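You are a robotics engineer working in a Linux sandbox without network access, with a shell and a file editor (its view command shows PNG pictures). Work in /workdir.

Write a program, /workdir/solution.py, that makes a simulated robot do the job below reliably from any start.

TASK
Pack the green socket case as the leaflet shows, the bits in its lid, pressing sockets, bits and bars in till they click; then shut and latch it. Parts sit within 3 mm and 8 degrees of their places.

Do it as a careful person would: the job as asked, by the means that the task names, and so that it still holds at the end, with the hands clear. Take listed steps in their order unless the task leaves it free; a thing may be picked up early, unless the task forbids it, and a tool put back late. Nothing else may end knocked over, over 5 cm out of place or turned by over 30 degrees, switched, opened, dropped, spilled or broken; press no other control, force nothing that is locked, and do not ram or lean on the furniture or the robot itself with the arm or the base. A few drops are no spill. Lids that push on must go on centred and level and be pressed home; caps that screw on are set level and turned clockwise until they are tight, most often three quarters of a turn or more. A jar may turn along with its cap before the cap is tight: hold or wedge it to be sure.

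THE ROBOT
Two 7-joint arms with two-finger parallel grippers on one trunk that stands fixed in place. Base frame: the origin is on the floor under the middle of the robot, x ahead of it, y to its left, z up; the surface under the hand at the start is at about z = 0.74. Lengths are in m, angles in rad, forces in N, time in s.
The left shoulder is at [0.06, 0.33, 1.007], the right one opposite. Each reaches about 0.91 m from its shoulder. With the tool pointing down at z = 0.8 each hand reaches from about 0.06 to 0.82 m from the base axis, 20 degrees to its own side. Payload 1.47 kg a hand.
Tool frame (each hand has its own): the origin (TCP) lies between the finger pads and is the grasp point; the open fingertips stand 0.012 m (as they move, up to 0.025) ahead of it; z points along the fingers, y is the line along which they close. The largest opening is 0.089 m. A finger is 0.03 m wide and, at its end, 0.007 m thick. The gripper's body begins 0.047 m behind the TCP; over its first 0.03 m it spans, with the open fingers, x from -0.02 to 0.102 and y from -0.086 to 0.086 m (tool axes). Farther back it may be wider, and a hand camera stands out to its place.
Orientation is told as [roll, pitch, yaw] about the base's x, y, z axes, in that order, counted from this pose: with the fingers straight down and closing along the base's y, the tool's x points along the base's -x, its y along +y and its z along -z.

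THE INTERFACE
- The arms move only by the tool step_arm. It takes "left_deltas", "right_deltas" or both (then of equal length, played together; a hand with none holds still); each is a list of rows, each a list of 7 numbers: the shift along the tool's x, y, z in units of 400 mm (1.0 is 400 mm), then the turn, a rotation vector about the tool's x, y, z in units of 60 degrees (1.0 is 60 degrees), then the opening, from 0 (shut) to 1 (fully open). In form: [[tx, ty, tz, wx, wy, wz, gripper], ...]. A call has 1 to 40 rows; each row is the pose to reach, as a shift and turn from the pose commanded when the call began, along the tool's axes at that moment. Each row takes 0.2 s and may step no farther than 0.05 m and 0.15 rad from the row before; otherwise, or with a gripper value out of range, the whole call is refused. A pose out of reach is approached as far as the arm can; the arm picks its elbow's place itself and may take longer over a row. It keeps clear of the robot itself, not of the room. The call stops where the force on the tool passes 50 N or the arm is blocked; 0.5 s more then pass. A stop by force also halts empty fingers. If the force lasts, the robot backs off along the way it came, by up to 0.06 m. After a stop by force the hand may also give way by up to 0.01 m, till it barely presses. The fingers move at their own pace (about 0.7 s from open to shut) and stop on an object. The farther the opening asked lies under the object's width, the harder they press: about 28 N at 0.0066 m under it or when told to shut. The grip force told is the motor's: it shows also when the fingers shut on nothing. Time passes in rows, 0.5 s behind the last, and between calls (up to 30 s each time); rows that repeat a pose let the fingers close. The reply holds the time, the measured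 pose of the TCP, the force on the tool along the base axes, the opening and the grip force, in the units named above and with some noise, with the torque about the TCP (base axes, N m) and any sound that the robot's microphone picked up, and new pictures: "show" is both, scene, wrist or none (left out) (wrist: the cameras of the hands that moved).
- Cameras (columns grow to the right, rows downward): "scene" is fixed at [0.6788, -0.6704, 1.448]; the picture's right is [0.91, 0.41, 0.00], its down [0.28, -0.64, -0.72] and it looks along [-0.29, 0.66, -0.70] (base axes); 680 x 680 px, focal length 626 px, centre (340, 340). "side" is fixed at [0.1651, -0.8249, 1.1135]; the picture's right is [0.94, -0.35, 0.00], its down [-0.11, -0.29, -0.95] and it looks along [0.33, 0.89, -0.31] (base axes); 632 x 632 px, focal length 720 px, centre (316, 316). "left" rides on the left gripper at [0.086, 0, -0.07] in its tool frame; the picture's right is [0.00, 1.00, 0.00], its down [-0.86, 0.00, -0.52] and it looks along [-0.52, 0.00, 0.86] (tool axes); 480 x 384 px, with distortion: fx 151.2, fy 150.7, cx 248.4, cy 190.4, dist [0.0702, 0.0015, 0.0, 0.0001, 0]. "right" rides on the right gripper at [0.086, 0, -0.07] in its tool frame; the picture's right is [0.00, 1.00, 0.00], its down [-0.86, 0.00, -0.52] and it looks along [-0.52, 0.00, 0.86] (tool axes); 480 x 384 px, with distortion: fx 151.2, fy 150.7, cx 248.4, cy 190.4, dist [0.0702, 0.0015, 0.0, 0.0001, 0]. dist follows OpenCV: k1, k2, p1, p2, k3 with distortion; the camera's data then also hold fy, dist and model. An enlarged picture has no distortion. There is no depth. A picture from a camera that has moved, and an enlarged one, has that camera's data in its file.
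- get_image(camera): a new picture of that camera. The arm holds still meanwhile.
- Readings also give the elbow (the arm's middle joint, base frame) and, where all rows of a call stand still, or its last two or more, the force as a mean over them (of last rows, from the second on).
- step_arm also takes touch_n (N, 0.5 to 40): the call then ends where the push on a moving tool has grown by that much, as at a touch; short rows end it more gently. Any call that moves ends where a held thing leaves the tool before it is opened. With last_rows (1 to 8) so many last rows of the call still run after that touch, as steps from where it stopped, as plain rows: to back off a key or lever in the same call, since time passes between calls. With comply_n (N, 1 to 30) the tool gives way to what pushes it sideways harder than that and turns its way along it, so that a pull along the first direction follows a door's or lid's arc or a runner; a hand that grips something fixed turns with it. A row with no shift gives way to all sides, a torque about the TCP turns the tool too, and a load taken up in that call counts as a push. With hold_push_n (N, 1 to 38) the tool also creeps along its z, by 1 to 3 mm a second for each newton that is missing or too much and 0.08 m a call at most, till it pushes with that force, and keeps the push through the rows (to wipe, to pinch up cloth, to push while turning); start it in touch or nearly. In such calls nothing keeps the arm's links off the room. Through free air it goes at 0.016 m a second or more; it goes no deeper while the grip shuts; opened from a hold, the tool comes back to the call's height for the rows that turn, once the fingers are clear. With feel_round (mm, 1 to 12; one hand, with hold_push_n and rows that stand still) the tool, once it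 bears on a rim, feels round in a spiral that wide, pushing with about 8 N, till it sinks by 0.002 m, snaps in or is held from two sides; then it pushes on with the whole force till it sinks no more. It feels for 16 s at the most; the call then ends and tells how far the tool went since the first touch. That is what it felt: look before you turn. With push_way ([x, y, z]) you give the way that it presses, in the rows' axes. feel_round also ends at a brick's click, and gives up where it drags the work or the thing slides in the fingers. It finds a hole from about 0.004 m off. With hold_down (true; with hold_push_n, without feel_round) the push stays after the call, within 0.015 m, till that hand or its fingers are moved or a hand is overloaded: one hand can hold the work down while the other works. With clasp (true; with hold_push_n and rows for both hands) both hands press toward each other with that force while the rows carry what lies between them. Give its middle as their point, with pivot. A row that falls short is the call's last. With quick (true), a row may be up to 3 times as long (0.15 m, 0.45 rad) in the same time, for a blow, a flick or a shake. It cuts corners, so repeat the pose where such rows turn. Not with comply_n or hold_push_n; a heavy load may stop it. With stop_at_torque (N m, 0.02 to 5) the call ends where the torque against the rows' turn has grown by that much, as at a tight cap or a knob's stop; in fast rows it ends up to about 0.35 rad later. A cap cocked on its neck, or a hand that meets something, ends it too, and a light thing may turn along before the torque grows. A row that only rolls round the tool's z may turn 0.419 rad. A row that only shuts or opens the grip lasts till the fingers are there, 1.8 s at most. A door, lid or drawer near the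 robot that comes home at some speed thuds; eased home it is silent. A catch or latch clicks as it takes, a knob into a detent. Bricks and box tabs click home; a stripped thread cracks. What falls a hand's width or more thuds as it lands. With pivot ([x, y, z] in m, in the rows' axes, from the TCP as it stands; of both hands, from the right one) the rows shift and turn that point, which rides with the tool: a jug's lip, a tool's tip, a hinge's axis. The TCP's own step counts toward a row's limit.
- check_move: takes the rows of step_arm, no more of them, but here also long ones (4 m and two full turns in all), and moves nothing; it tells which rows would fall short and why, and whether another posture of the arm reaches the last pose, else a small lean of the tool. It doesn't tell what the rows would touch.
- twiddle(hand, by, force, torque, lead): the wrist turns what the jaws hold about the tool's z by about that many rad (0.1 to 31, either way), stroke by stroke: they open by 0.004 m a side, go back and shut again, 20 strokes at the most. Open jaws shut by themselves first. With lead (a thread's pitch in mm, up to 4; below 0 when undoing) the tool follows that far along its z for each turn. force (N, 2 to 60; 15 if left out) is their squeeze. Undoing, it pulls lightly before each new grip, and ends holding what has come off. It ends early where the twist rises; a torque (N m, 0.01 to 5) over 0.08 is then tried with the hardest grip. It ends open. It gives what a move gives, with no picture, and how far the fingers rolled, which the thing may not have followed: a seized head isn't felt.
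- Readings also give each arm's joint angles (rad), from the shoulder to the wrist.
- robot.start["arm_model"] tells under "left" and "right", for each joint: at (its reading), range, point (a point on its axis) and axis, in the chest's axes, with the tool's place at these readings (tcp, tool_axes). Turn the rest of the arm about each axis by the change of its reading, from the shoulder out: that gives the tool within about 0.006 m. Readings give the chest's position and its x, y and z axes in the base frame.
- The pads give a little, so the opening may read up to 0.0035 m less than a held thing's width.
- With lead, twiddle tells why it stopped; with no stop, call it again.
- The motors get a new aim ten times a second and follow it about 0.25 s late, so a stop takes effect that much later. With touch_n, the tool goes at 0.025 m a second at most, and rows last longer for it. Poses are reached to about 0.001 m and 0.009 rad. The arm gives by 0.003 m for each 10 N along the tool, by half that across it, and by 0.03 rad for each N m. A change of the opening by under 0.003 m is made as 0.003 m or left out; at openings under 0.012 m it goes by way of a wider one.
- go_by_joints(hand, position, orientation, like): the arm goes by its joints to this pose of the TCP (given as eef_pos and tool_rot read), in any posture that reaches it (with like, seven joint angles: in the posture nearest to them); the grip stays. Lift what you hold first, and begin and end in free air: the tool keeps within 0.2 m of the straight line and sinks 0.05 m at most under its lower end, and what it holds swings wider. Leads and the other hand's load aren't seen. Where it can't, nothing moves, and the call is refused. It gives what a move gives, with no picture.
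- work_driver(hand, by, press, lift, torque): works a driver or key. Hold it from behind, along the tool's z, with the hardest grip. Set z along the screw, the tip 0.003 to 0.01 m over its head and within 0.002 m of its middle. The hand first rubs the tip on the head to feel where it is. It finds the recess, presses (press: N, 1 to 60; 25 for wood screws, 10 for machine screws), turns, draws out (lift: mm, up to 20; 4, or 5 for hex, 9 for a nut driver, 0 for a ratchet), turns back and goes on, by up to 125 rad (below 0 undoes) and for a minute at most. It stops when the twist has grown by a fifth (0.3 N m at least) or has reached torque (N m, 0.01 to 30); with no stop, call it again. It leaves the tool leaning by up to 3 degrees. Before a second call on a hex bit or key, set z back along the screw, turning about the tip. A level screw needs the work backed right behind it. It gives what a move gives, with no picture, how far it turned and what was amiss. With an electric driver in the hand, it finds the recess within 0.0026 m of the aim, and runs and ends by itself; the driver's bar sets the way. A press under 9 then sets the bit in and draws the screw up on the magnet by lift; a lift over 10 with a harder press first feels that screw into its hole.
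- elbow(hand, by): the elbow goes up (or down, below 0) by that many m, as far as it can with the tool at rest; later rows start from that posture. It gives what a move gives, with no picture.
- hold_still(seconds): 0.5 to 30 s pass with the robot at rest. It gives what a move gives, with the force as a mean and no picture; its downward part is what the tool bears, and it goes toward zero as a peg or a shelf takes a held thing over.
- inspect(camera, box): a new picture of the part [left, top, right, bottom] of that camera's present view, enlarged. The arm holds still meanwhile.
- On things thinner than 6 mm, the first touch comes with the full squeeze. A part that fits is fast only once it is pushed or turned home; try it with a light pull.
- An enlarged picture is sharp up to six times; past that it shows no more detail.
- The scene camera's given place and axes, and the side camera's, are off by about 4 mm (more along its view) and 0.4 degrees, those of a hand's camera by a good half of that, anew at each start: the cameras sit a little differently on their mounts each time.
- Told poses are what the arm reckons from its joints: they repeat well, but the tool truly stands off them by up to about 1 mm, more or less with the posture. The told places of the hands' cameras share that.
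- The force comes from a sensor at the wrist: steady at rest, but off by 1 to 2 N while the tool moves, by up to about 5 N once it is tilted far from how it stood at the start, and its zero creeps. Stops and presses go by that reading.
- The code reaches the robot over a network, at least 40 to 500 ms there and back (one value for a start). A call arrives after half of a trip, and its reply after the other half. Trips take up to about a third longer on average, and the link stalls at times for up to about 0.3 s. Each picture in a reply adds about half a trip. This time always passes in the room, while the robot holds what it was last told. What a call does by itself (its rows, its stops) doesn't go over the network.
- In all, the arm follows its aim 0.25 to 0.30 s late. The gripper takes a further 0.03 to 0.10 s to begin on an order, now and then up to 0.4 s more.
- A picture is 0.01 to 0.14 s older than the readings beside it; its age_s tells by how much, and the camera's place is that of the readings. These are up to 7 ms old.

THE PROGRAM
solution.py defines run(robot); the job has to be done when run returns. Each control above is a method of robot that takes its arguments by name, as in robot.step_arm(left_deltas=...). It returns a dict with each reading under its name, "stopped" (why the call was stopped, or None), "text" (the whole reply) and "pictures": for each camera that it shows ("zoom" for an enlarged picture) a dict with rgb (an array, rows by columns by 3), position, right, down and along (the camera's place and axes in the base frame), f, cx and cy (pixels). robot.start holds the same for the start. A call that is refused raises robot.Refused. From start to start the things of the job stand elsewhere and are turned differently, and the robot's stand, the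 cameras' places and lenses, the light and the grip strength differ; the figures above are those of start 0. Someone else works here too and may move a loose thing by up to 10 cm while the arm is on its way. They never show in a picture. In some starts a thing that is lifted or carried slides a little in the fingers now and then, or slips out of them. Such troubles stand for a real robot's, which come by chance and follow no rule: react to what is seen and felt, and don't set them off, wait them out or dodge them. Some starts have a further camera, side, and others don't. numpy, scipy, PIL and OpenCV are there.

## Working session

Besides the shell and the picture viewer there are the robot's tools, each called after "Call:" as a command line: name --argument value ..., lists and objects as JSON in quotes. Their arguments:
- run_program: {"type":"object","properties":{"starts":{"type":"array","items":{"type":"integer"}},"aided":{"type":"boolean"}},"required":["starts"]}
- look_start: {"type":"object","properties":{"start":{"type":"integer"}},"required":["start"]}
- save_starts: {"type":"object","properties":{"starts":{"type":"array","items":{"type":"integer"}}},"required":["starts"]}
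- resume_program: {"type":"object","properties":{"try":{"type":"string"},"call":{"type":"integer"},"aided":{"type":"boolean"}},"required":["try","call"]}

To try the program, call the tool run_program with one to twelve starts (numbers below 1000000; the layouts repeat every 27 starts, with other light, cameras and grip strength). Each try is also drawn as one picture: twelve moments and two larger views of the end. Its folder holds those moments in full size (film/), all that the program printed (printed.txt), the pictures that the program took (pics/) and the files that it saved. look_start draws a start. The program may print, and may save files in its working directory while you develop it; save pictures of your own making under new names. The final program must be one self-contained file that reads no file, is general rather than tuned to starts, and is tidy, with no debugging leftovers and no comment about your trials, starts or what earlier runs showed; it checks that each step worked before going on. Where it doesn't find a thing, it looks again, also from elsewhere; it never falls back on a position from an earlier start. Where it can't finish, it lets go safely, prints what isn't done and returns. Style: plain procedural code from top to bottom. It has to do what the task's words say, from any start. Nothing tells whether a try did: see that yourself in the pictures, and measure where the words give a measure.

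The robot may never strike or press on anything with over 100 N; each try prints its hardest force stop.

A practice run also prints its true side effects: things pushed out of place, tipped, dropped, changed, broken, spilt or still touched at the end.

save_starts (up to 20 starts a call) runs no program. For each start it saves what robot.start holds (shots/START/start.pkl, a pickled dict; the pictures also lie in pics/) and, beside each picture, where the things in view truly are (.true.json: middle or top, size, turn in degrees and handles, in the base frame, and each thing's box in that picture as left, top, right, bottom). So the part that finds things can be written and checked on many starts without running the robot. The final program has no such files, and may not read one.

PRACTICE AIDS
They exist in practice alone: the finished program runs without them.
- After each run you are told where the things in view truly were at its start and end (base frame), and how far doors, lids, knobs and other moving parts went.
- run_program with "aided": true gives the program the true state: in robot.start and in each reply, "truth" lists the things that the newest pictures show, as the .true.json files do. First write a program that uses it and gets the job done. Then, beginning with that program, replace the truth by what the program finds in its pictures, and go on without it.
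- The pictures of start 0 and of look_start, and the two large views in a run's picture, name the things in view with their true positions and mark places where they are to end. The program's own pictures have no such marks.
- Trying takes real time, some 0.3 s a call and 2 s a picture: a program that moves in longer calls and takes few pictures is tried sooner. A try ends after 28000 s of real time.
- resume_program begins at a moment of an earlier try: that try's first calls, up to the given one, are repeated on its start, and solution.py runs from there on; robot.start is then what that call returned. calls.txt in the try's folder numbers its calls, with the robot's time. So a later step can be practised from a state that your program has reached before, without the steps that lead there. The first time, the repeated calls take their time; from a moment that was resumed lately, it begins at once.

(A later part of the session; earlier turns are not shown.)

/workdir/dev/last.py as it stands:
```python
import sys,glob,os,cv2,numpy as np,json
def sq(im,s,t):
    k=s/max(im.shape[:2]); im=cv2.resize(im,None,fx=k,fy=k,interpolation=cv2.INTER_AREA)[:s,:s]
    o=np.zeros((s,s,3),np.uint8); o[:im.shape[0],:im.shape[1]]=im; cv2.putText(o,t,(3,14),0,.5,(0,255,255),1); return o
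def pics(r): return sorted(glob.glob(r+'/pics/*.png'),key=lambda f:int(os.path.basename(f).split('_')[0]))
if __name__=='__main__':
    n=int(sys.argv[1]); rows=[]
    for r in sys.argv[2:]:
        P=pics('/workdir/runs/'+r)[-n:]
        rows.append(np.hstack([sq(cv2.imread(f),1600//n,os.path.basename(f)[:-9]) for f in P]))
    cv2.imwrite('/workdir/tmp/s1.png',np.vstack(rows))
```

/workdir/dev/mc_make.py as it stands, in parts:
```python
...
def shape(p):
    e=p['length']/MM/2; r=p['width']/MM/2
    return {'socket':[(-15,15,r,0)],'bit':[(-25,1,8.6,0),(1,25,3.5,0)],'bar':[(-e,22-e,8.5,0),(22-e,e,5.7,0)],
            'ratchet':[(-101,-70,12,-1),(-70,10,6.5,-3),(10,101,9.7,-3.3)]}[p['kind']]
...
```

Call:
run_program --starts '[332,334,335,336,337,338,339,340,343,344]'

```text
start 332: the program ran to its end; ended at 1533 s after 1291 calls; force stops 2, the hardest at 50 N; side effects: none; picture: runs/044_start332/film.png
truly, at the start (base frame, m): green socket case middle [0.45, -0.04, 0.753], turned -87.0 degrees; large ratchet middle [0.629, -0.316, 0.753], turned -95.0 degrees; ten millimetre socket middle [0.482, 0.245, 0.748], turned -149.0 degrees; eleven millimetre socket middle [0.614, 0.201, 0.749], turned -86.0 degrees; twelve millimetre socket middle [0.508, 0.14, 0.749], turned -72.0 degrees; thirteen millimetre socket middle [0.493, 0.299, 0.75], turned -119.0 degrees; fourteen millimetre socket middle [0.722, 0.085, 0.75], turned -44.0 degrees; fifteen millimetre socket middle [0.358, 0.174, 0.751], turned 172.0 degrees; seventeen millimetre socket middle [0.703, 0.168, 0.752], turned 51.0 degrees; nineteen millimetre socket middle [0.395, 0.227, 0.755], turned 116.0 degrees; red bit socket middle [0.435, -0.377, 0.749], turned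 55.0 degrees; orange bit socket middle [0.501, -0.41, 0.749], turned -31.0 degrees; yellow bit socket middle [0.409, -0.323, 0.749], turned -81.0 degrees; green bit socket middle [0.495, -0.228, 0.749], turned -65.0 degrees; blue bit socket middle [0.335, -0.191, 0.749], turned -175.0 degrees; purple bit socket middle [0.406, -0.269, 0.749], turned -156.0 degrees
truly, at the end (base frame, m): green socket case middle [0.448, -0.04, 0.753], turned -87.0 degrees; large ratchet middle [0.403, -0.047, 0.759], turned -87.0 degrees; ten millimetre socket middle [0.491, 0.072, 0.76], turned -92.0 degrees; eleven millimetre socket middle [0.492, 0.042, 0.76], turned 95.0 degrees; twelve millimetre socket middle [0.494, 0.011, 0.76], turned 24.0 degrees; thirteen millimetre socket middle [0.495, -0.02, 0.76], turned 64.0 degrees; fourteen millimetre socket middle [0.497, -0.05, 0.76], turned -59.0 degrees; fifteen millimetre socket middle [0.498, -0.082, 0.76], turned 55.0 degrees; seventeen millimetre socket middle [0.5, -0.113, 0.76], turned -126.0 degrees; nineteen millimetre socket middle [0.501, -0.145, 0.76], turned 119.0 degrees; red bit socket middle [0.444, 0.065, 0.777], turned 93.0 degrees; orange bit socket middle [0.446, 0.03, 0.777], turned 92.0 degrees; yellow bit socket middle [0.448, -0.005, 0.777], turned 93.0 degrees; green bit socket middle [0.449, -0.04, 0.777], turned 92.0 degrees; blue bit socket middle [0.451, -0.075, 0.777], turned 93.0 degrees; purple bit socket middle [0.452, -0.11, 0.777], turned 91.0 degrees
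Setback with the 12 mm socket: it has slipped out of the fingers
Setback with the 12 mm socket: it has slipped out of the fingers
Setback with the 14 mm socket: it has slipped out of the fingers
Setback with the long bar: it has slipped out of the fingers
Setback with the white bit: it has slipped out of the fingers
Setback with the white bit: it has slipped out of the fingers
Setback with the white bit: it has slipped out of the fingers
Setback with the white bit: it has slipped out of the fingers
The case is packed, shut and latched.

start 334: the program ran to its end; ended at 1290 s after 1034 calls; force stops 0; side effects: none; picture: runs/044_start334/film.png
truly, at the start (base frame, m): green socket case middle [0.505, 0.076, 0.753], turned -93.0 degrees; large ratchet middle [0.643, -0.387, 0.753], turned 86.0 degrees; ten millimetre socket middle [0.656, 0.341, 0.748], turned -88.0 degrees; eleven millimetre socket middle [0.606, 0.314, 0.749], turned -85.0 degrees; twelve millimetre socket middle [0.387, 0.077, 0.749], turned -44.0 degrees; thirteen millimetre socket middle [0.384, -0.006, 0.75], turned -142.0 degrees; fourteen millimetre socket middle [0.446, 0.298, 0.75], turned -29.0 degrees; fifteen millimetre socket middle [0.647, 0.262, 0.751], turned 93.0 degrees; seventeen millimetre socket middle [0.562, 0.274, 0.752], turned -85.0 degrees; nineteen millimetre socket middle [0.518, 0.314, 0.755], turned -88.0 degrees; red bit socket middle [0.378, -0.335, 0.749], turned -107.0 degrees; orange bit socket middle [0.675, -0.117, 0.749], turned 104.0 degrees; yellow bit socket middle [0.581, -0.194, 0.749], turned 105.0 degrees; green bit socket middle [0.572, -0.286, 0.749], turned 66.0 degrees; blue bit socket middle [0.42, -0.119, 0.749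], turned 160.0 degrees; purple bit socket middle [0.42, -0.194, 0.749], turned 137.0 degrees
truly, at the end (base frame, m): green socket case middle [0.502, 0.076, 0.753], turned -92.0 degrees; large ratchet middle [0.457, 0.072, 0.759], turned -93.0 degrees; ten millimetre socket middle [0.556, 0.184, 0.76], turned 87.0 degrees; eleven millimetre socket middle [0.554, 0.154, 0.76], turned 90.0 degrees; twelve millimetre socket middle [0.553, 0.124, 0.76], turned 130.0 degrees; thirteen millimetre socket middle [0.552, 0.093, 0.76], turned 65.0 degrees; fourteen millimetre socket middle [0.55, 0.062, 0.76], turned 178.0 degrees; fifteen millimetre socket middle [0.549, 0.031, 0.76], turned -88.0 degrees; seventeen millimetre socket middle [0.548, -0.001, 0.76], turned 92.0 degrees; nineteen millimetre socket middle [0.546, -0.033, 0.76], turned -90.0 degrees; red bit socket middle [0.508, 0.181, 0.777], turned 88.0 degrees; orange bit socket middle [0.507, 0.146, 0.777], turned 88.0 degrees; yellow bit socket middle [0.505, 0.111, 0.777], turned -114.0 degrees; green bit socket middle [0.504, 0.076, 0.777], turned 88.0 degrees; blue bit socket middle [0.502, 0.041, 0.777], turned 88.0 degrees; purple bit socket middle [0.501, 0.006, 0.777], turned 88.0 degrees
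Setback with the 10 mm socket: the 10 mm socket has fallen off its peg
Setback with the yellow bit: the fingers did not close on the yellow bit
The case is packed, shut and latched.

start 335: the program ran to its end; ended at 1393 s after 1050 calls; force stops 0; side effects: none; picture: runs/044_start335/film.png
truly, at the start (base frame, m): green socket case middle [0.496, -0.053, 0.753], turned -92.0 degrees; large ratchet middle [0.671, -0.342, 0.753], turned 90.0 degrees; ten millimetre socket middle [0.813, 0.093, 0.748], turned -111.0 degrees; eleven millimetre socket middle [0.613, 0.131, 0.749], turned -157.0 degrees; twelve millimetre socket middle [0.797, -0.019, 0.749], turned 102.0 degrees; thirteen millimetre socket middle [0.458, 0.158, 0.75], turned 115.0 degrees; fourteen millimetre socket middle [0.659, 0.117, 0.75], turned 86.0 degrees; fifteen millimetre socket middle [0.485, 0.33, 0.751], turned 142.0 degrees; seventeen millimetre socket middle [0.387, 0.31, 0.752], turned 119.0 degrees; nineteen millimetre socket middle [0.422, 0.231, 0.755], turned -99.0 degrees; red bit socket middle [0.381, -0.105, 0.749], turned -21.0 degrees; orange bit socket middle [0.52, -0.299, 0.749], turned -57.0 degrees; yellow bit socket middle [0.411, -0.239, 0.749], turned 103.0 degrees; green bit socket middle [0.603, -0.246, 0.749], turned 31.0 degrees; blue bit socket middle [0.413, -0.304, 0.749], turned 141.0 degrees; purple bit socket middle [0.542, -0.234, 0.749], turned -1.0 degrees
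truly, at the end (base frame, m): green socket case middle [0.494, -0.052, 0.753], turned -92.0 degrees; large ratchet middle [0.448, -0.057, 0.759], turned -92.0 degrees; ten millimetre socket middle [0.546, 0.056, 0.76], turned 68.0 degrees; eleven millimetre socket middle [0.545, 0.026, 0.76], turned 49.0 degrees; twelve millimetre socket middle [0.544, -0.005, 0.76], turned -47.0 degrees; thirteen millimetre socket middle [0.543, -0.036, 0.76], turned -97.0 degrees; fourteen millimetre socket middle [0.542, -0.067, 0.76], turned -94.0 degrees; fifteen millimetre socket middle [0.541, -0.098, 0.76], turned -69.0 degrees; seventeen millimetre socket middle [0.54, -0.129, 0.76], turned -92.0 degrees; nineteen millimetre socket middle [0.539, -0.161, 0.76], turned -102.0 degrees; red bit socket middle [0.499, 0.053, 0.777], turned 88.0 degrees; orange bit socket middle [0.498, 0.018, 0.777], turned 87.0 degrees; yellow bit socket middle [0.497, -0.017, 0.777], turned 87.0 degrees; green bit socket middle [0.496, -0.052, 0.777], turned -6.0 degrees; blue bit socket middle [0.494, -0.087, 0.777], turned 86.0 degrees; purple bit socket middle [0.493, -0.122, 0.777], turned 88.0 degrees
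Setback with the 12 mm socket: it has slipped out of the fingers
Setback with the green bit: it has slipped out of the fingers
The case is packed, shut and latched.

start 336: the program ran to its end; ended at 1767 s after 1193 calls; force stops 2, the hardest at 50 N; side effects: none; picture: runs/044_start336/film.png
truly, at the start (base frame, m): green socket case middle [0.412, 0.048, 0.753], turned -92.0 degrees; large ratchet middle [0.556, -0.198, 0.753], turned -83.0 degrees; ten millimetre socket middle [0.34, 0.383, 0.748], turned -174.0 degrees; eleven millimetre socket middle [0.59, 0.304, 0.749], turned -132.0 degrees; twelve millimetre socket middle [0.367, 0.227, 0.749], turned 161.0 degrees; thirteen millimetre socket middle [0.316, 0.263, 0.75], turned -20.0 degrees; fourteen millimetre socket middle [0.596, 0.244, 0.75], turned 30.0 degrees; fifteen millimetre socket middle [0.654, 0.212, 0.751], turned -48.0 degrees; seventeen millimetre socket middle [0.493, 0.223, 0.752], turned 38.0 degrees; nineteen millimetre socket middle [0.43, 0.229, 0.755], turned 7.0 degrees; red bit socket middle [0.458, -0.151, 0.749], turned -102.0 degrees; orange bit socket middle [0.388, -0.126, 0.749], turned 80.0 degrees; yellow bit socket middle [0.292, 0.06, 0.749], turned 19.0 degrees; green bit socket middle [0.322, -0.178, 0.749], turned -157.0 degrees; blue bit socket middle [0.381, -0.301, 0.749], turned 49.0 degrees; purple bit socket middle [0.514, -0.358, 0.749], turned -58.0 degrees
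truly, at the end (base frame, m): green socket case middle [0.41, 0.048, 0.753], turned -91.0 degrees; large ratchet middle [0.364, 0.043, 0.759], turned -92.0 degrees; ten millimetre socket middle [0.461, 0.157, 0.76], turned -58.0 degrees; eleven millimetre socket middle [0.46, 0.126, 0.76], turned 122.0 degrees; twelve millimetre socket middle [0.459, 0.096, 0.76], turned 69.0 degrees; thirteen millimetre socket middle [0.459, 0.065, 0.76], turned -34.0 degrees; fourteen millimetre socket middle [0.458, 0.034, 0.76], turned 90.0 degrees; fifteen millimetre socket middle [0.457, 0.003, 0.76], turned -141.0 degrees; seventeen millimetre socket middle [0.456, -0.029, 0.76], turned -144.0 degrees; nineteen millimetre socket middle [0.456, -0.06, 0.76], turned 6.0 degrees; red bit socket middle [0.414, 0.153, 0.777], turned 88.0 degrees; orange bit socket middle [0.413, 0.118, 0.777], turned 88.0 degrees; yellow bit socket middle [0.412, 0.083, 0.777], turned 88.0 degrees; green bit socket middle [0.411, 0.048, 0.777], turned 88.0 degrees; blue bit socket middle [0.411, 0.013, 0.777], turned 89.0 degrees; purple bit socket middle [0.41, -0.022, 0.777], turned 89.0 degrees
Setback with the 11 mm socket: the 11 mm socket is not under the fingers
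Setback with the 13 mm socket: the right hand was stopped: the arm fell short
Setback with the ratchet: the ratchet is not where it was
The case is packed, shut and latched.

start 337: the program ran to its end; ended at 1045 s after 844 calls; force stops 0; side effects: none; picture: runs/044_start337/film.png
truly, at the start (base frame, m): green socket case middle [0.464, -0.053, 0.753], turned -101.0 degrees; large ratchet middle [0.621, -0.325, 0.753], turned -97.0 degrees; ten millimetre socket middle [0.724, 0.172, 0.748], turned 142.0 degrees; eleven millimetre socket middle [0.589, 0.234, 0.749], turned 120.0 degrees; twelve millimetre socket middle [0.639, 0.206, 0.749], turned 158.0 degrees; thirteen millimetre socket middle [0.589, 0.285, 0.75], turned 80.0 degrees; fourteen millimetre socket middle [0.327, -0.123, 0.75], turned 36.0 degrees; fifteen millimetre socket middle [0.533, 0.144, 0.751], turned -79.0 degrees; seventeen millimetre socket middle [0.335, 0.043, 0.752], turned -80.0 degrees; nineteen millimetre socket middle [0.521, 0.275, 0.755], turned 21.0 degrees; red bit socket middle [0.746, -0.15, 0.749], turned 134.0 degrees; orange bit socket middle [0.386, -0.47, 0.749], turned 79.0 degrees; yellow bit socket middle [0.543, -0.427, 0.749], turned -58.0 degrees; green bit socket middle [0.44, -0.312, 0.749], turned 174.0 degrees; blue bit socket middle [0.38, -0.373, 0.749], turned -41.0 degrees; purple bit socket middle [0.505, -0.336, 0.749], turned 84.0 degrees
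truly, at the end (base frame, m): green socket case middle [0.46, -0.053, 0.753], turned -100.0 degrees; large ratchet middle [0.415, -0.049, 0.759], turned -100.0 degrees; ten millimetre socket middle [0.528, 0.047, 0.76], turned -95.0 degrees; eleven millimetre socket middle [0.522, 0.017, 0.76], turned -113.0 degrees; twelve millimetre socket middle [0.517, -0.013, 0.76], turned -23.0 degrees; thirteen millimetre socket middle [0.511, -0.043, 0.76], turned -94.0 degrees; fourteen millimetre socket middle [0.506, -0.074, 0.76], turned -139.0 degrees; fifteen millimetre socket middle [0.5, -0.104, 0.76], turned 105.0 degrees; seventeen millimetre socket middle [0.495, -0.135, 0.76], turned 136.0 degrees; nineteen millimetre socket middle [0.489, -0.167, 0.76], turned 25.0 degrees; red bit socket middle [0.481, 0.05, 0.777], turned 80.0 degrees; orange bit socket middle [0.474, 0.016, 0.777], turned 80.0 degrees; yellow bit socket middle [0.468, -0.019, 0.777], turned 79.0 degrees; green bit socket middle [0.462, -0.053, 0.777], turned 79.0 degrees; blue bit socket middle [0.456, -0.087, 0.777], turned 80.0 degrees; purple bit socket middle [0.449, -0.122, 0.777], turned 79.0 degrees
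The case is packed, shut and latched.

start 338: the program ran to its end; ended at 1766 s after 1248 calls; force stops 0; side effects: none; picture: runs/044_start338/film.png
truly, at the start (base frame, m): green socket case middle [0.508, 0.04, 0.753], turned -93.0 degrees; large ratchet middle [0.677, -0.262, 0.753], turned -94.0 degrees; ten millimetre socket middle [0.383, 0.049, 0.748], turned -120.0 degrees; eleven millimetre socket middle [0.572, 0.331, 0.749], turned 137.0 degrees; twelve millimetre socket middle [0.546, 0.269, 0.749], turned -133.0 degrees; thirteen millimetre socket middle [0.622, 0.243, 0.75], turned 93.0 degrees; fourteen millimetre socket middle [0.629, 0.369, 0.75], turned 89.0 degrees; fifteen millimetre socket middle [0.392, 0.214, 0.751], turned 11.0 degrees; seventeen millimetre socket middle [0.75, 0.231, 0.752], turned 129.0 degrees; nineteen millimetre socket middle [0.461, 0.266, 0.755], turned -12.0 degrees; red bit socket middle [0.547, -0.345, 0.749], turned -78.0 degrees; orange bit socket middle [0.524, -0.166, 0.749], turned -3.0 degrees; yellow bit socket middle [0.408, -0.29, 0.749], turned -104.0 degrees; green bit socket middle [0.579, -0.273, 0.749], turned 9.0 degrees; blue bit socket middle [0.398, -0.152, 0.749], turned 23.0 degrees; purple bit socket middle [0.502, -0.249, 0.749], turned -152.0 degrees
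truly, at the end (base frame, m): green socket case middle [0.506, 0.041, 0.753], turned -92.0 degrees; large ratchet middle [0.461, 0.038, 0.759], turned -92.0 degrees; ten millimetre socket middle [0.559, 0.149, 0.76], turned 114.0 degrees; eleven millimetre socket middle [0.558, 0.119, 0.76], turned -47.0 degrees; twelve millimetre socket middle [0.557, 0.088, 0.76], turned 32.0 degrees; thirteen millimetre socket middle [0.555, 0.058, 0.76], turned -87.0 degrees; fourteen millimetre socket middle [0.554, 0.027, 0.76], turned -93.0 degrees; fifteen millimetre socket middle [0.553, -0.005, 0.76], turned 158.0 degrees; seventeen millimetre socket middle [0.551, -0.036, 0.76], turned 82.0 degrees; nineteen millimetre socket middle [0.55, -0.068, 0.76], turned -14.0 degrees; red bit socket middle [0.512, 0.146, 0.777], turned 88.0 degrees; orange bit socket middle [0.511, 0.111, 0.777], turned 88.0 degrees; yellow bit socket middle [0.509, 0.076, 0.777], turned 88.0 degrees; green bit socket middle [0.508, 0.041, 0.777], turned 87.0 degrees; blue bit socket middle [0.506, 0.006, 0.777], turned 89.0 degrees; purple bit socket middle [0.505, -0.029, 0.777], turned 87.0 degrees
Setback with the 10 mm socket: the 10 mm socket has not gone home
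Setback with the 10 mm socket: the 10 mm socket has fallen off its peg
Setback with the 12 mm socket: it has slipped out of the fingers
Setback with the 17 mm socket: it has slipped out of the fingers
The case is packed, shut and latched.

start 339: the program ran to its end; ended at 1508 s after 964 calls; force stops 1, the hardest at 50 N; side effects: none; picture: runs/044_start339/film.png
truly, at the start (base frame, m): green socket case middle [0.465, 0.115, 0.753], turned -96.0 degrees; large ratchet middle [0.602, -0.165, 0.753], turned -95.0 degrees; ten millimetre socket middle [0.565, 0.291, 0.748], turned 87.0 degrees; eleven millimetre socket middle [0.503, 0.327, 0.749], turned -21.0 degrees; twelve millimetre socket middle [0.491, 0.383, 0.749], turned 43.0 degrees; thirteen millimetre socket middle [0.44, 0.481, 0.75], turned 144.0 degrees; fourteen millimetre socket middle [0.366, 0.292, 0.75], turned -24.0 degrees; fifteen millimetre socket middle [0.721, 0.315, 0.751], turned -132.0 degrees; seventeen millimetre socket middle [0.437, 0.375, 0.752], turned 173.0 degrees; nineteen millimetre socket middle [0.347, 0.449, 0.755], turned 92.0 degrees; red bit socket middle [0.514, -0.266, 0.749], turned -27.0 degrees; orange bit socket middle [0.363, -0.082, 0.749], turned 79.0 degrees; yellow bit socket middle [0.337, 0.015, 0.749], turned -8.0 degrees; green bit socket middle [0.44, -0.234, 0.749], turned -60.0 degrees; blue bit socket middle [0.418, -0.129, 0.749], turned 104.0 degrees; purple bit socket middle [0.352, -0.207, 0.749], turned -159.0 degrees
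truly, at the end (base frame, m): green socket case middle [0.462, 0.116, 0.753], turned -96.0 degrees; large ratchet middle [0.417, 0.115, 0.759], turned -96.0 degrees; ten millimetre socket middle [0.522, 0.22, 0.76], turned -99.0 degrees; eleven millimetre socket middle [0.519, 0.19, 0.76], turned 124.0 degrees; twelve millimetre socket middle [0.516, 0.159, 0.76], turned -114.0 degrees; thirteen millimetre socket middle [0.513, 0.129, 0.76], turned -72.0 degrees; fourteen millimetre socket middle [0.509, 0.098, 0.76], turned 91.0 degrees; fifteen millimetre socket middle [0.506, 0.067, 0.76], turned 42.0 degrees; seventeen millimetre socket middle [0.503, 0.036, 0.76], turned 61.0 degrees; nineteen millimetre socket middle [0.499, 0.004, 0.76], turned 86.0 degrees; red bit socket middle [0.475, 0.22, 0.777], turned 84.0 degrees; orange bit socket middle [0.471, 0.185, 0.777], turned 84.0 degrees; yellow bit socket middle [0.468, 0.15, 0.777], turned 83.0 degrees; green bit socket middle [0.464, 0.115, 0.777], turned 84.0 degrees; blue bit socket middle [0.46, 0.081, 0.777], turned 83.0 degrees; purple bit socket middle [0.457, 0.046, 0.777], turned 85.0 degrees
Setback with the 17 mm socket: the 17 mm socket is not where it was
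Setback with the 17 mm socket: the 17 mm socket has not gone home
The case is packed, shut and latched.

start 340: the program ran to its end; ended at 1254 s after 789 calls; force stops 1, the hardest at 50 N; side effects: none; picture: runs/044_start340/film.png
truly, at the start (base frame, m): green socket case middle [0.439, -0.05, 0.753], turned -90.0 degrees; large ratchet middle [0.595, -0.37, 0.753], turned -86.0 degrees; ten millimetre socket middle [0.388, 0.183, 0.748], turned 90.0 degrees; eleven millimetre socket middle [0.594, 0.107, 0.749], turned 80.0 degrees; twelve millimetre socket middle [0.71, 0.058, 0.749], turned -24.0 degrees; thirteen millimetre socket middle [0.523, 0.318, 0.75], turned 113.0 degrees; fourteen millimetre socket middle [0.747, 0.155, 0.75], turned 169.0 degrees; fifteen millimetre socket middle [0.498, 0.179, 0.751], turned -168.0 degrees; seventeen millimetre socket middle [0.563, 0.164, 0.752], turned 117.0 degrees; nineteen millimetre socket middle [0.483, 0.122, 0.755], turned 165.0 degrees; red bit socket middle [0.367, -0.465, 0.749], turned 60.0 degrees; orange bit socket middle [0.481, -0.447, 0.749], turned 87.0 degrees; yellow bit socket middle [0.558, -0.218, 0.749], turned 83.0 degrees; green bit socket middle [0.424, -0.24, 0.749], turned 113.0 degrees; blue bit socket middle [0.344, -0.247, 0.749], turned -140.0 degrees; purple bit socket middle [0.456, -0.31, 0.749], turned 70.0 degrees
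truly, at the end (base frame, m): green socket case middle [0.437, -0.049, 0.753], turned -90.0 degrees; large ratchet middle [0.392, -0.055, 0.759], turned -90.0 degrees; ten millimetre socket middle [0.486, 0.061, 0.76], turned -118.0 degrees; eleven millimetre socket middle [0.486, 0.03, 0.76], turned -98.0 degrees; twelve millimetre socket middle [0.486, 0.0, 0.76], turned -175.0 degrees; thirteen millimetre socket middle [0.486, -0.031, 0.76], turned -67.0 degrees; fourteen millimetre socket middle [0.486, -0.062, 0.76], turned -14.0 degrees; fifteen millimetre socket middle [0.486, -0.093, 0.76], turned 71.0 degrees; seventeen millimetre socket middle [0.486, -0.125, 0.76], turned -65.0 degrees; nineteen millimetre socket middle [0.486, -0.156, 0.76], turned 163.0 degrees; red bit socket middle [0.439, 0.056, 0.777], turned 90.0 degrees; orange bit socket middle [0.439, 0.021, 0.777], turned 90.0 degrees; yellow bit socket middle [0.439, -0.014, 0.777], turned 89.0 degrees; green bit socket middle [0.439, -0.049, 0.777], turned 89.0 degrees; blue bit socket middle [0.439, -0.084, 0.777], turned 89.0 degrees; purple bit socket middle [0.439, -0.119, 0.777], turned 90.0 degrees
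The case is packed, shut and latched.

start 343: the program ran to its end; ended at 2284 s after 1362 calls; force stops 0; side effects: none; picture: runs/044_start343/film.png
truly, at the start (base frame, m): green socket case middle [0.429, -0.014, 0.753], turned -90.0 degrees; large ratchet middle [0.596, -0.372, 0.753], turned -94.0 degrees; ten millimetre socket middle [0.572, 0.158, 0.748], turned 160.0 degrees; eleven millimetre socket middle [0.407, 0.198, 0.749], turned 70.0 degrees; twelve millimetre socket middle [0.466, 0.24, 0.749], turned -29.0 degrees; thirteen millimetre socket middle [0.324, 0.269, 0.75], turned 177.0 degrees; fourteen millimetre socket middle [0.686, 0.241, 0.75], turned 19.0 degrees; fifteen millimetre socket middle [0.57, 0.34, 0.751], turned 61.0 degrees; seventeen millimetre socket middle [0.585, 0.205, 0.752], turned 72.0 degrees; nineteen millimetre socket middle [0.48, 0.191, 0.755], turned -123.0 degrees; red bit socket middle [0.524, -0.391, 0.749], turned 84.0 degrees; orange bit socket middle [0.58, -0.188, 0.749], turned 89.0 degrees; yellow bit socket middle [0.338, -0.206, 0.749], turned 128.0 degrees; green bit socket middle [0.502, -0.26, 0.749], turned -9.0 degrees; blue bit socket middle [0.431, -0.457, 0.749], turned -135.0 degrees; purple bit socket middle [0.329, -0.446, 0.749], turned 72.0 degrees
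truly, at the end (base frame, m): green socket case middle [0.428, -0.013, 0.753], turned -91.0 degrees; large ratchet middle [0.382, -0.018, 0.759], turned -91.0 degrees; ten millimetre socket middle [0.478, 0.097, 0.76], turned -79.0 degrees; eleven millimetre socket middle [0.477, 0.067, 0.76], turned -5.0 degrees; twelve millimetre socket middle [0.477, 0.036, 0.76], turned 87.0 degrees; thirteen millimetre socket middle [0.477, 0.005, 0.76], turned -49.0 degrees; fourteen millimetre socket middle [0.477, -0.026, 0.76], turned -131.0 degrees; fifteen millimetre socket middle [0.476, -0.057, 0.76], turned -119.0 degrees; seventeen millimetre socket middle [0.476, -0.088, 0.76], turned -114.0 degrees; nineteen millimetre socket middle [0.476, -0.12, 0.76], turned -123.0 degrees; red bit socket middle [0.431, 0.092, 0.777], turned 90.0 degrees; orange bit socket middle [0.43, 0.057, 0.777], turned 90.0 degrees; yellow bit socket middle [0.43, 0.022, 0.777], turned 90.0 degrees; green bit socket middle [0.43, -0.013, 0.777], turned 89.0 degrees; blue bit socket middle [0.429, -0.048, 0.777], turned 89.0 degrees; purple bit socket middle [0.429, -0.083, 0.777], turned 89.0 degrees
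Setback with the 11 mm socket: the 11 mm socket is not where it was
Setback with the 13 mm socket: it has slipped out of the fingers
Setback with the 17 mm socket: it has slipped out of the fingers
Setback with the 17 mm socket: what stands there is not the 17 mm socket
Setback with the 17 mm socket: what stands there is not the 17 mm socket
Setback with the 17 mm socket: the 17 mm socket is not where it was
The case is packed, shut and latched.

start 344: the program ran to its end; ended at 1194 s after 906 calls; force stops 1, the hardest at 50 N; side effects: none; picture: runs/044_start344/film.png
truly, at the start (base frame, m): green socket case middle [0.488, 0.0, 0.753], turned -90.0 degrees; large ratchet middle [0.652, -0.393, 0.753], turned -85.0 degrees; ten millimetre socket middle [0.598, 0.163, 0.748], turned 132.0 degrees; eleven millimetre socket middle [0.522, 0.402, 0.749], turned -72.0 degrees; twelve millimetre socket middle [0.489, 0.227, 0.749], turned 154.0 degrees; thirteen millimetre socket middle [0.428, 0.347, 0.75], turned -63.0 degrees; fourteen millimetre socket middle [0.716, 0.179, 0.75], turned -13.0 degrees; fifteen millimetre socket middle [0.772, 0.236, 0.751], turned -75.0 degrees; seventeen millimetre socket middle [0.386, 0.175, 0.752], turned -150.0 degrees; nineteen millimetre socket middle [0.521, 0.28, 0.755], turned 168.0 degrees; red bit socket middle [0.53, -0.276, 0.749], turned -122.0 degrees; orange bit socket middle [0.385, -0.084, 0.749], turned 6.0 degrees; yellow bit socket middle [0.459, -0.26, 0.749], turned -157.0 degrees; green bit socket middle [0.505, -0.382, 0.749], turned 42.0 degrees; blue bit socket middle [0.572, -0.194, 0.749], turned -1.0 degrees; purple bit socket middle [0.637, -0.165, 0.749],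 turned 111.0 degrees
truly, at the end (base frame, m): green socket case middle [0.487, 0.0, 0.753], turned -90.0 degrees; large ratchet middle [0.442, -0.005, 0.759], turned -90.0 degrees; ten millimetre socket middle [0.535, 0.11, 0.76], turned -50.0 degrees; eleven millimetre socket middle [0.535, 0.08, 0.76], turned 108.0 degrees; twelve millimetre socket middle [0.535, 0.05, 0.76], turned -84.0 degrees; thirteen millimetre socket middle [0.535, 0.019, 0.76], turned 117.0 degrees; fourteen millimetre socket middle [0.535, -0.012, 0.76], turned 167.0 degrees; fifteen millimetre socket middle [0.536, -0.043, 0.76], turned 104.0 degrees; seventeen millimetre socket middle [0.536, -0.075, 0.76], turned 60.0 degrees; nineteen millimetre socket middle [0.536, -0.106, 0.76], turned 168.0 degrees; red bit socket middle [0.488, 0.105, 0.777], turned 90.0 degrees; orange bit socket middle [0.488, 0.07, 0.777], turned 91.0 degrees; yellow bit socket middle [0.488, 0.035, 0.777], turned 92.0 degrees; green bit socket middle [0.488, 0.0, 0.777], turned 90.0 degrees; blue bit socket middle [0.489, -0.035, 0.777], turned 91.0 degrees; purple bit socket middle [0.489, -0.07, 0.777], turned 89.0 degrees
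Setback with the purple bit: the fingers did not close on the purple bit
The case is packed, shut and latched.
```

```bash
cd /workdir; cat dev/verify.py; K=0 timeout 500 python3 dev/verify.py '044_*'; ls runs/044_start332 runs/044_start332/film; cmp solution.py tmp/final_043.py && echo same
```

```text
import sys; sys.path.insert(0,'/workdir/dev')
from vis import *
import json
from last import pics,sq
out=[]
for r in sorted(g for a in sys.argv[1:] for g in glob.glob('/workdir/runs/'+a)):
    P=pics(r); C=[]
    for f in P[:-40:-1]:
        j=json.load(open(f[:-3]+'json'))
        if j['position'][2]>0.95 and j['position'][2]<0.99 and abs(j['right'][1])>0.9 and j['f']<300: break
    else: print(r,'no overview'); continue
    f=P[P.index(f)+int(os.environ.get('K',0))]; j=json.load(open(f[:-3]+'json'))
    rgb=cv2.imread(f)[...,::-1].copy()
    v={'rgb':rgb,'f':j['f'],'centre':np.array([j['cx'],j['cy']]),'camera':camera_pose(j),'cast':colour_cast({'rgb':rgb}),'layers':{}}
    parts=leaflet_parts()
    for p in parts: p['seated']=p['kind']=='socket'
    d=v['camera'][:3,1]; guess=shift(*v['camera'][:2,3],TABLE)@turn(z=heading(d))@shift(-0.01)
    case,s=fit([v],case_model(parts),[guess@shift(x*MM,y*MM) for x in (-6,-3,0,3,6) for y in (-6,-3,0,3,6)],(2,2,2,0,0,1),rounds=16)
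    o='%s %s case %.2f'%(r[-8:],os.path.basename(f)[:-9],s); M=[]
    for p in parts:
        if p['kind']=='bar' or p['name']=='white bit':
            seat=case@p['seat']
            pose,sc=fit([v],p['model'],[seat]*12,(2.5,2.5,0,0,0,3))
            o+=' | %s %s %.1fdeg (%.2f)'%(p['name'][:5],((inverse(case)@pose-p['seat'])[:2,3]/MM).round(1),skew(pose,seat)/DEG,sc)
    print(o); out.append(sq(rgb[...,::-1],400,r[-3:])[:320])
while len(out)%4: out.append(out[0]*0)
cv2.imwrite('/workdir/tmp/s1.png',np.vstack([np.hstack(out[i:i+4]) for i in range(0,len(out),4)]))
start332 1298 case 0.68 | long  [0.5 0.5] 0.4deg (0.56) | short [-0.1 -0.6] 2.4deg (0.49) | white [ 2.4 -0.3] 0.9deg (0.54)
start334 1033 case 0.63 | long  [0.1 0.1] 0.3deg (0.56) | short [ 0.5 -0.4] 0.5deg (0.48) | white [ 1.9 -0.1] 1.5deg (0.55)
start335 1055 case 0.68 | long  [0.2 0.5] 0.2deg (0.57) | short [0.3 0.2] 2.1deg (0.49) | white [ 1.6 -0.5] 2.5deg (0.57)
start336 1203 case 0.65 | long  [0.3 0.3] 0.1deg (0.55) | short [0.4 0.4] 0.6deg (0.53) | white [ 1.9 -0.5] 1.0deg (0.53)
start337 844 case 0.65 | long  [0.5 0.8] 0.7deg (0.59) | short [-0.1  0.5] 1.9deg (0.48) | white [ 1.9 -0.6] 1.0deg (0.53)
start338 1255 case 0.66 | long  [0.3 1. ] 1.0deg (0.55) | short [0.1 0.1] 1.5deg (0.50) | white [1.9 0. ] 1.6deg (0.50)
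start339 971 case 0.64 | long  [0.4 0.4] 0.9deg (0.57) | short [0.2 0.1] 0.6deg (0.45) | white [ 2.5 -0.5] 0.4deg (0.53)
start340 791 case 0.63 | long  [-0.6  1. ] 0.4deg (0.55) | short [-0.2  0.5] 1.0deg (0.48) | white [ 1.9 -0.7] 0.8deg (0.53)
start343 1378 case 0.60 | long  [0.1 0.8] 0.2deg (0.57) | short [-0.   0.6] 1.9deg (0.48) | white [ 2.4 -0.3] 2.2deg (0.50)
start344 904 case 0.61 | long  [0.2 0.5] 0.2deg (0.56) | short [-0.   0.2] 1.6deg (0.47) | white [ 2.8 -0.1] 4.2deg (0.50)
runs/044_start332:
calls.txt
film
film.png
pics
printed.txt
solution.py

runs/044_start332/film:
00_0s.png
01_63s.png
02_100s.png
03_158s.png
04_234s.png
05_360s.png
06_509s.png
07_718s.png
08_932s.png
09_1152s.png
10_1350s.png
11_1533s.png
same
```

View /workdir/tmp/s1.png

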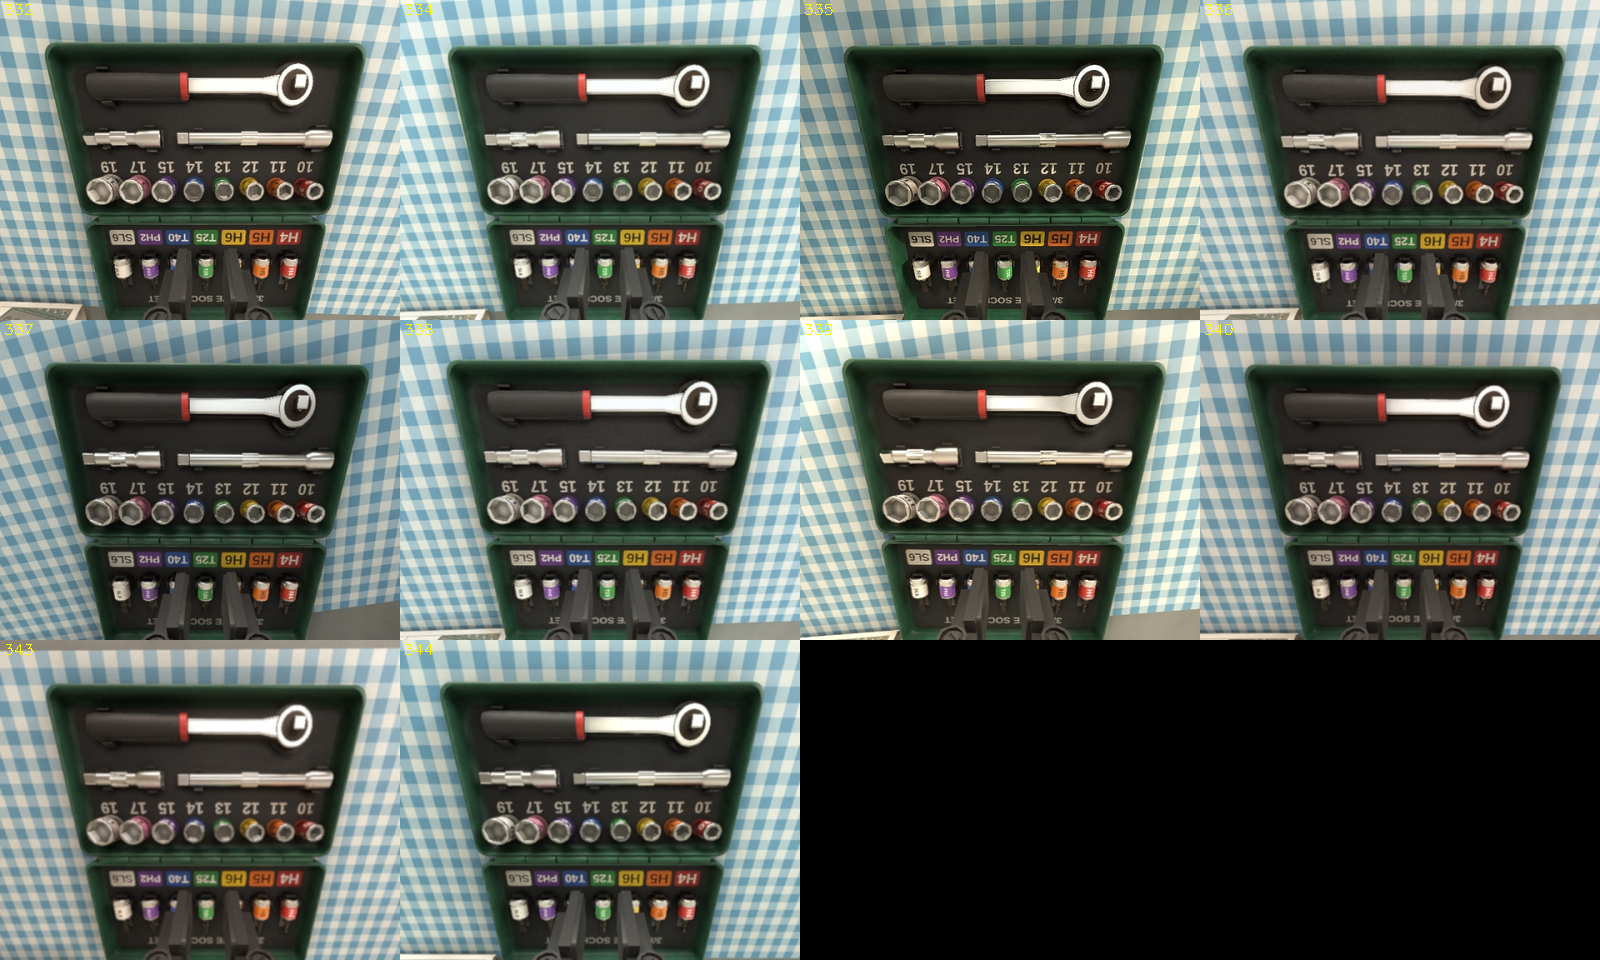

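```bash
cd /workdir; sed "s/if p\['kind'\]=='bar' or p\['name'\]=='white bit':/if p['name'] in ('white bit','purple bit','green bit','red bit'):/" dev/verify.py > dev/verify2.py; K=0 timeout 300 python3 dev/verify2.py '044_*' | cut -c1-190; K=0 timeout 100 python3 dev/verify.py '043_*'
cat runs/044_*/printed.txt | grep -c "slipped out"; grep -c "slipped out" runs/044_*/printed.txt | tr '\n' ' '
timeout 100 python3 - <<'E'
import cv2, numpy as np, glob, json
out=[]
def tile(im,t):
    im=cv2.resize(im,(400,320),interpolation=cv2.INTER_AREA); cv2.putText(im,t,(4,18),0,0.6,(0,255,255),2); return im
for r in sorted(glob.glob('runs/044_*')+glob.glob('runs/043_*')):
    P=sorted(glob.glob(r+'/pics/*_zoom.png'),key=lambda f:int(f.split('/')[-1].split('_')[0]))
    out.append(tile(cv2.imread(P[-1]),r[-3:]))
cv2.imwrite('tmp/latches.png',np.vstack([np.hstack(out[i:i+4]) for i in range(0,12,4)]))
out=[]
for r in sorted(glob.glob('runs/044_*')+glob.glob('runs/043_*')):
    im=cv2.imread(sorted(glob.glob(r+'/film/*.png'))[-1]); im=cv2.resize(im,(440,int(440*im.shape[0]/im.shape[1])),interpolation=cv2.INTER_AREA); cv2.putText(im,r[-3:],(4,18),0,0.6,(0,255,255),2); out.append(im)
cv2.imwrite('tmp/ends.png',np.vstack([np.hstack(out[i:i+4]) for i in range(0,12,4)]))
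E
```

```text
start332 1298 case 0.68 | red b [1.4 0.6] 2.1deg (0.42) | green [ 0.7 -0.1] 0.5deg (0.48) | purpl [ 0.9 -0.8] 1.5deg (0.46) | white [ 2.4 -0.3] 0.9deg (0.54)
start334 1033 case 0.63 | red b [-1.2 -1. ] 4.0deg (0.41) | green [0.7 0.4] 0.9deg (0.44) | purpl [ 1.5 -0.2] 1.2deg (0.43) | white [ 1.9 -0.1] 1.5deg (0.55)
start335 1055 case 0.68 | red b [-0.5 -0.9] 1.7deg (0.46) | green [0.3 0.1] 0.1deg (0.55) | purpl [-0.7  0.7] 0.2deg (0.51) | white [ 1.6 -0.5] 2.5deg (0.57)
start336 1203 case 0.65 | red b [-1.2 -1.4] 3.1deg (0.43) | green [ 0.3 -1.4] 0.8deg (0.46) | purpl [ 0.8 -0.6] 0.4deg (0.45) | white [ 1.9 -0.5] 1.0deg (0.53)
start337 844 case 0.65 | red b [-0.5 -1.1] 0.3deg (0.47) | green [ 1.4 -1.6] 1.3deg (0.49) | purpl [ 1.7 -0.9] 0.6deg (0.45) | white [ 1.9 -0.6] 1.0deg (0.53)
start338 1255 case 0.66 | red b [-1.  -3.5] 2.3deg (0.44) | green [0.  0.3] 1.0deg (0.41) | purpl [ 0.9 -1. ] 1.6deg (0.42) | white [1.9 0. ] 1.6deg (0.50)
start339 971 case 0.64 | red b [-1.4 -3.2] 2.8deg (0.45) | green [ 0.3 -1.6] 4.7deg (0.45) | purpl [ 0.6 -0.9] 1.4deg (0.44) | white [ 2.5 -0.5] 0.4deg (0.53)
start340 791 case 0.63 | red b [0.3 0.9] 2.5deg (0.42) | green [1.1 0.9] 0.4deg (0.48) | purpl [ 1.6 -0.5] 0.4deg (0.40) | white [ 1.9 -0.7] 0.8deg (0.53)
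start343 1378 case 0.60 | red b [-1.  -2.3] 0.4deg (0.43) | green [ 0.5 -0.1] 0.4deg (0.43) | purpl [ 2.1 -0.8] 1.4deg (0.40) | white [ 2.4 -0.3] 2.2deg (0.50)
start344 904 case 0.61 | red b [-0.3 -2.3] 1.1deg (0.39) | green [ 1.5 -0.4] 0.3deg (0.43) | purpl [ 2.9 -1. ] 2.3deg (0.40) | white [ 2.8 -0.1] 4.2deg (0.50)
start323 1167 case 0.63 | long  [-0.2  0.7] 0.5deg (0.54) | short [ 0.2 -0.3] 1.6deg (0.48) | white [ 1.5 -0.2] 2.0deg (0.52)
start330 1076 case 0.62 | long  [0.4 0.5] 0.6deg (0.54) | short [-0.3 -0.7] 3.3deg (0.49) | white [1.7 1.1] 7.6deg (0.46)
14
runs/044_start332/printed.txt:8 runs/044_start334/printed.txt:0 runs/044_start335/printed.txt:2 runs/044_start336/printed.txt:0 runs/044_start337/printed.txt:0 runs/044_start338/printed.txt:2 runs/044_start339/printed.txt:0 runs/044_start340/printed.txt:0 runs/044_start343/printed.txt:2 runs/044_start344/printed.txt:0 
```

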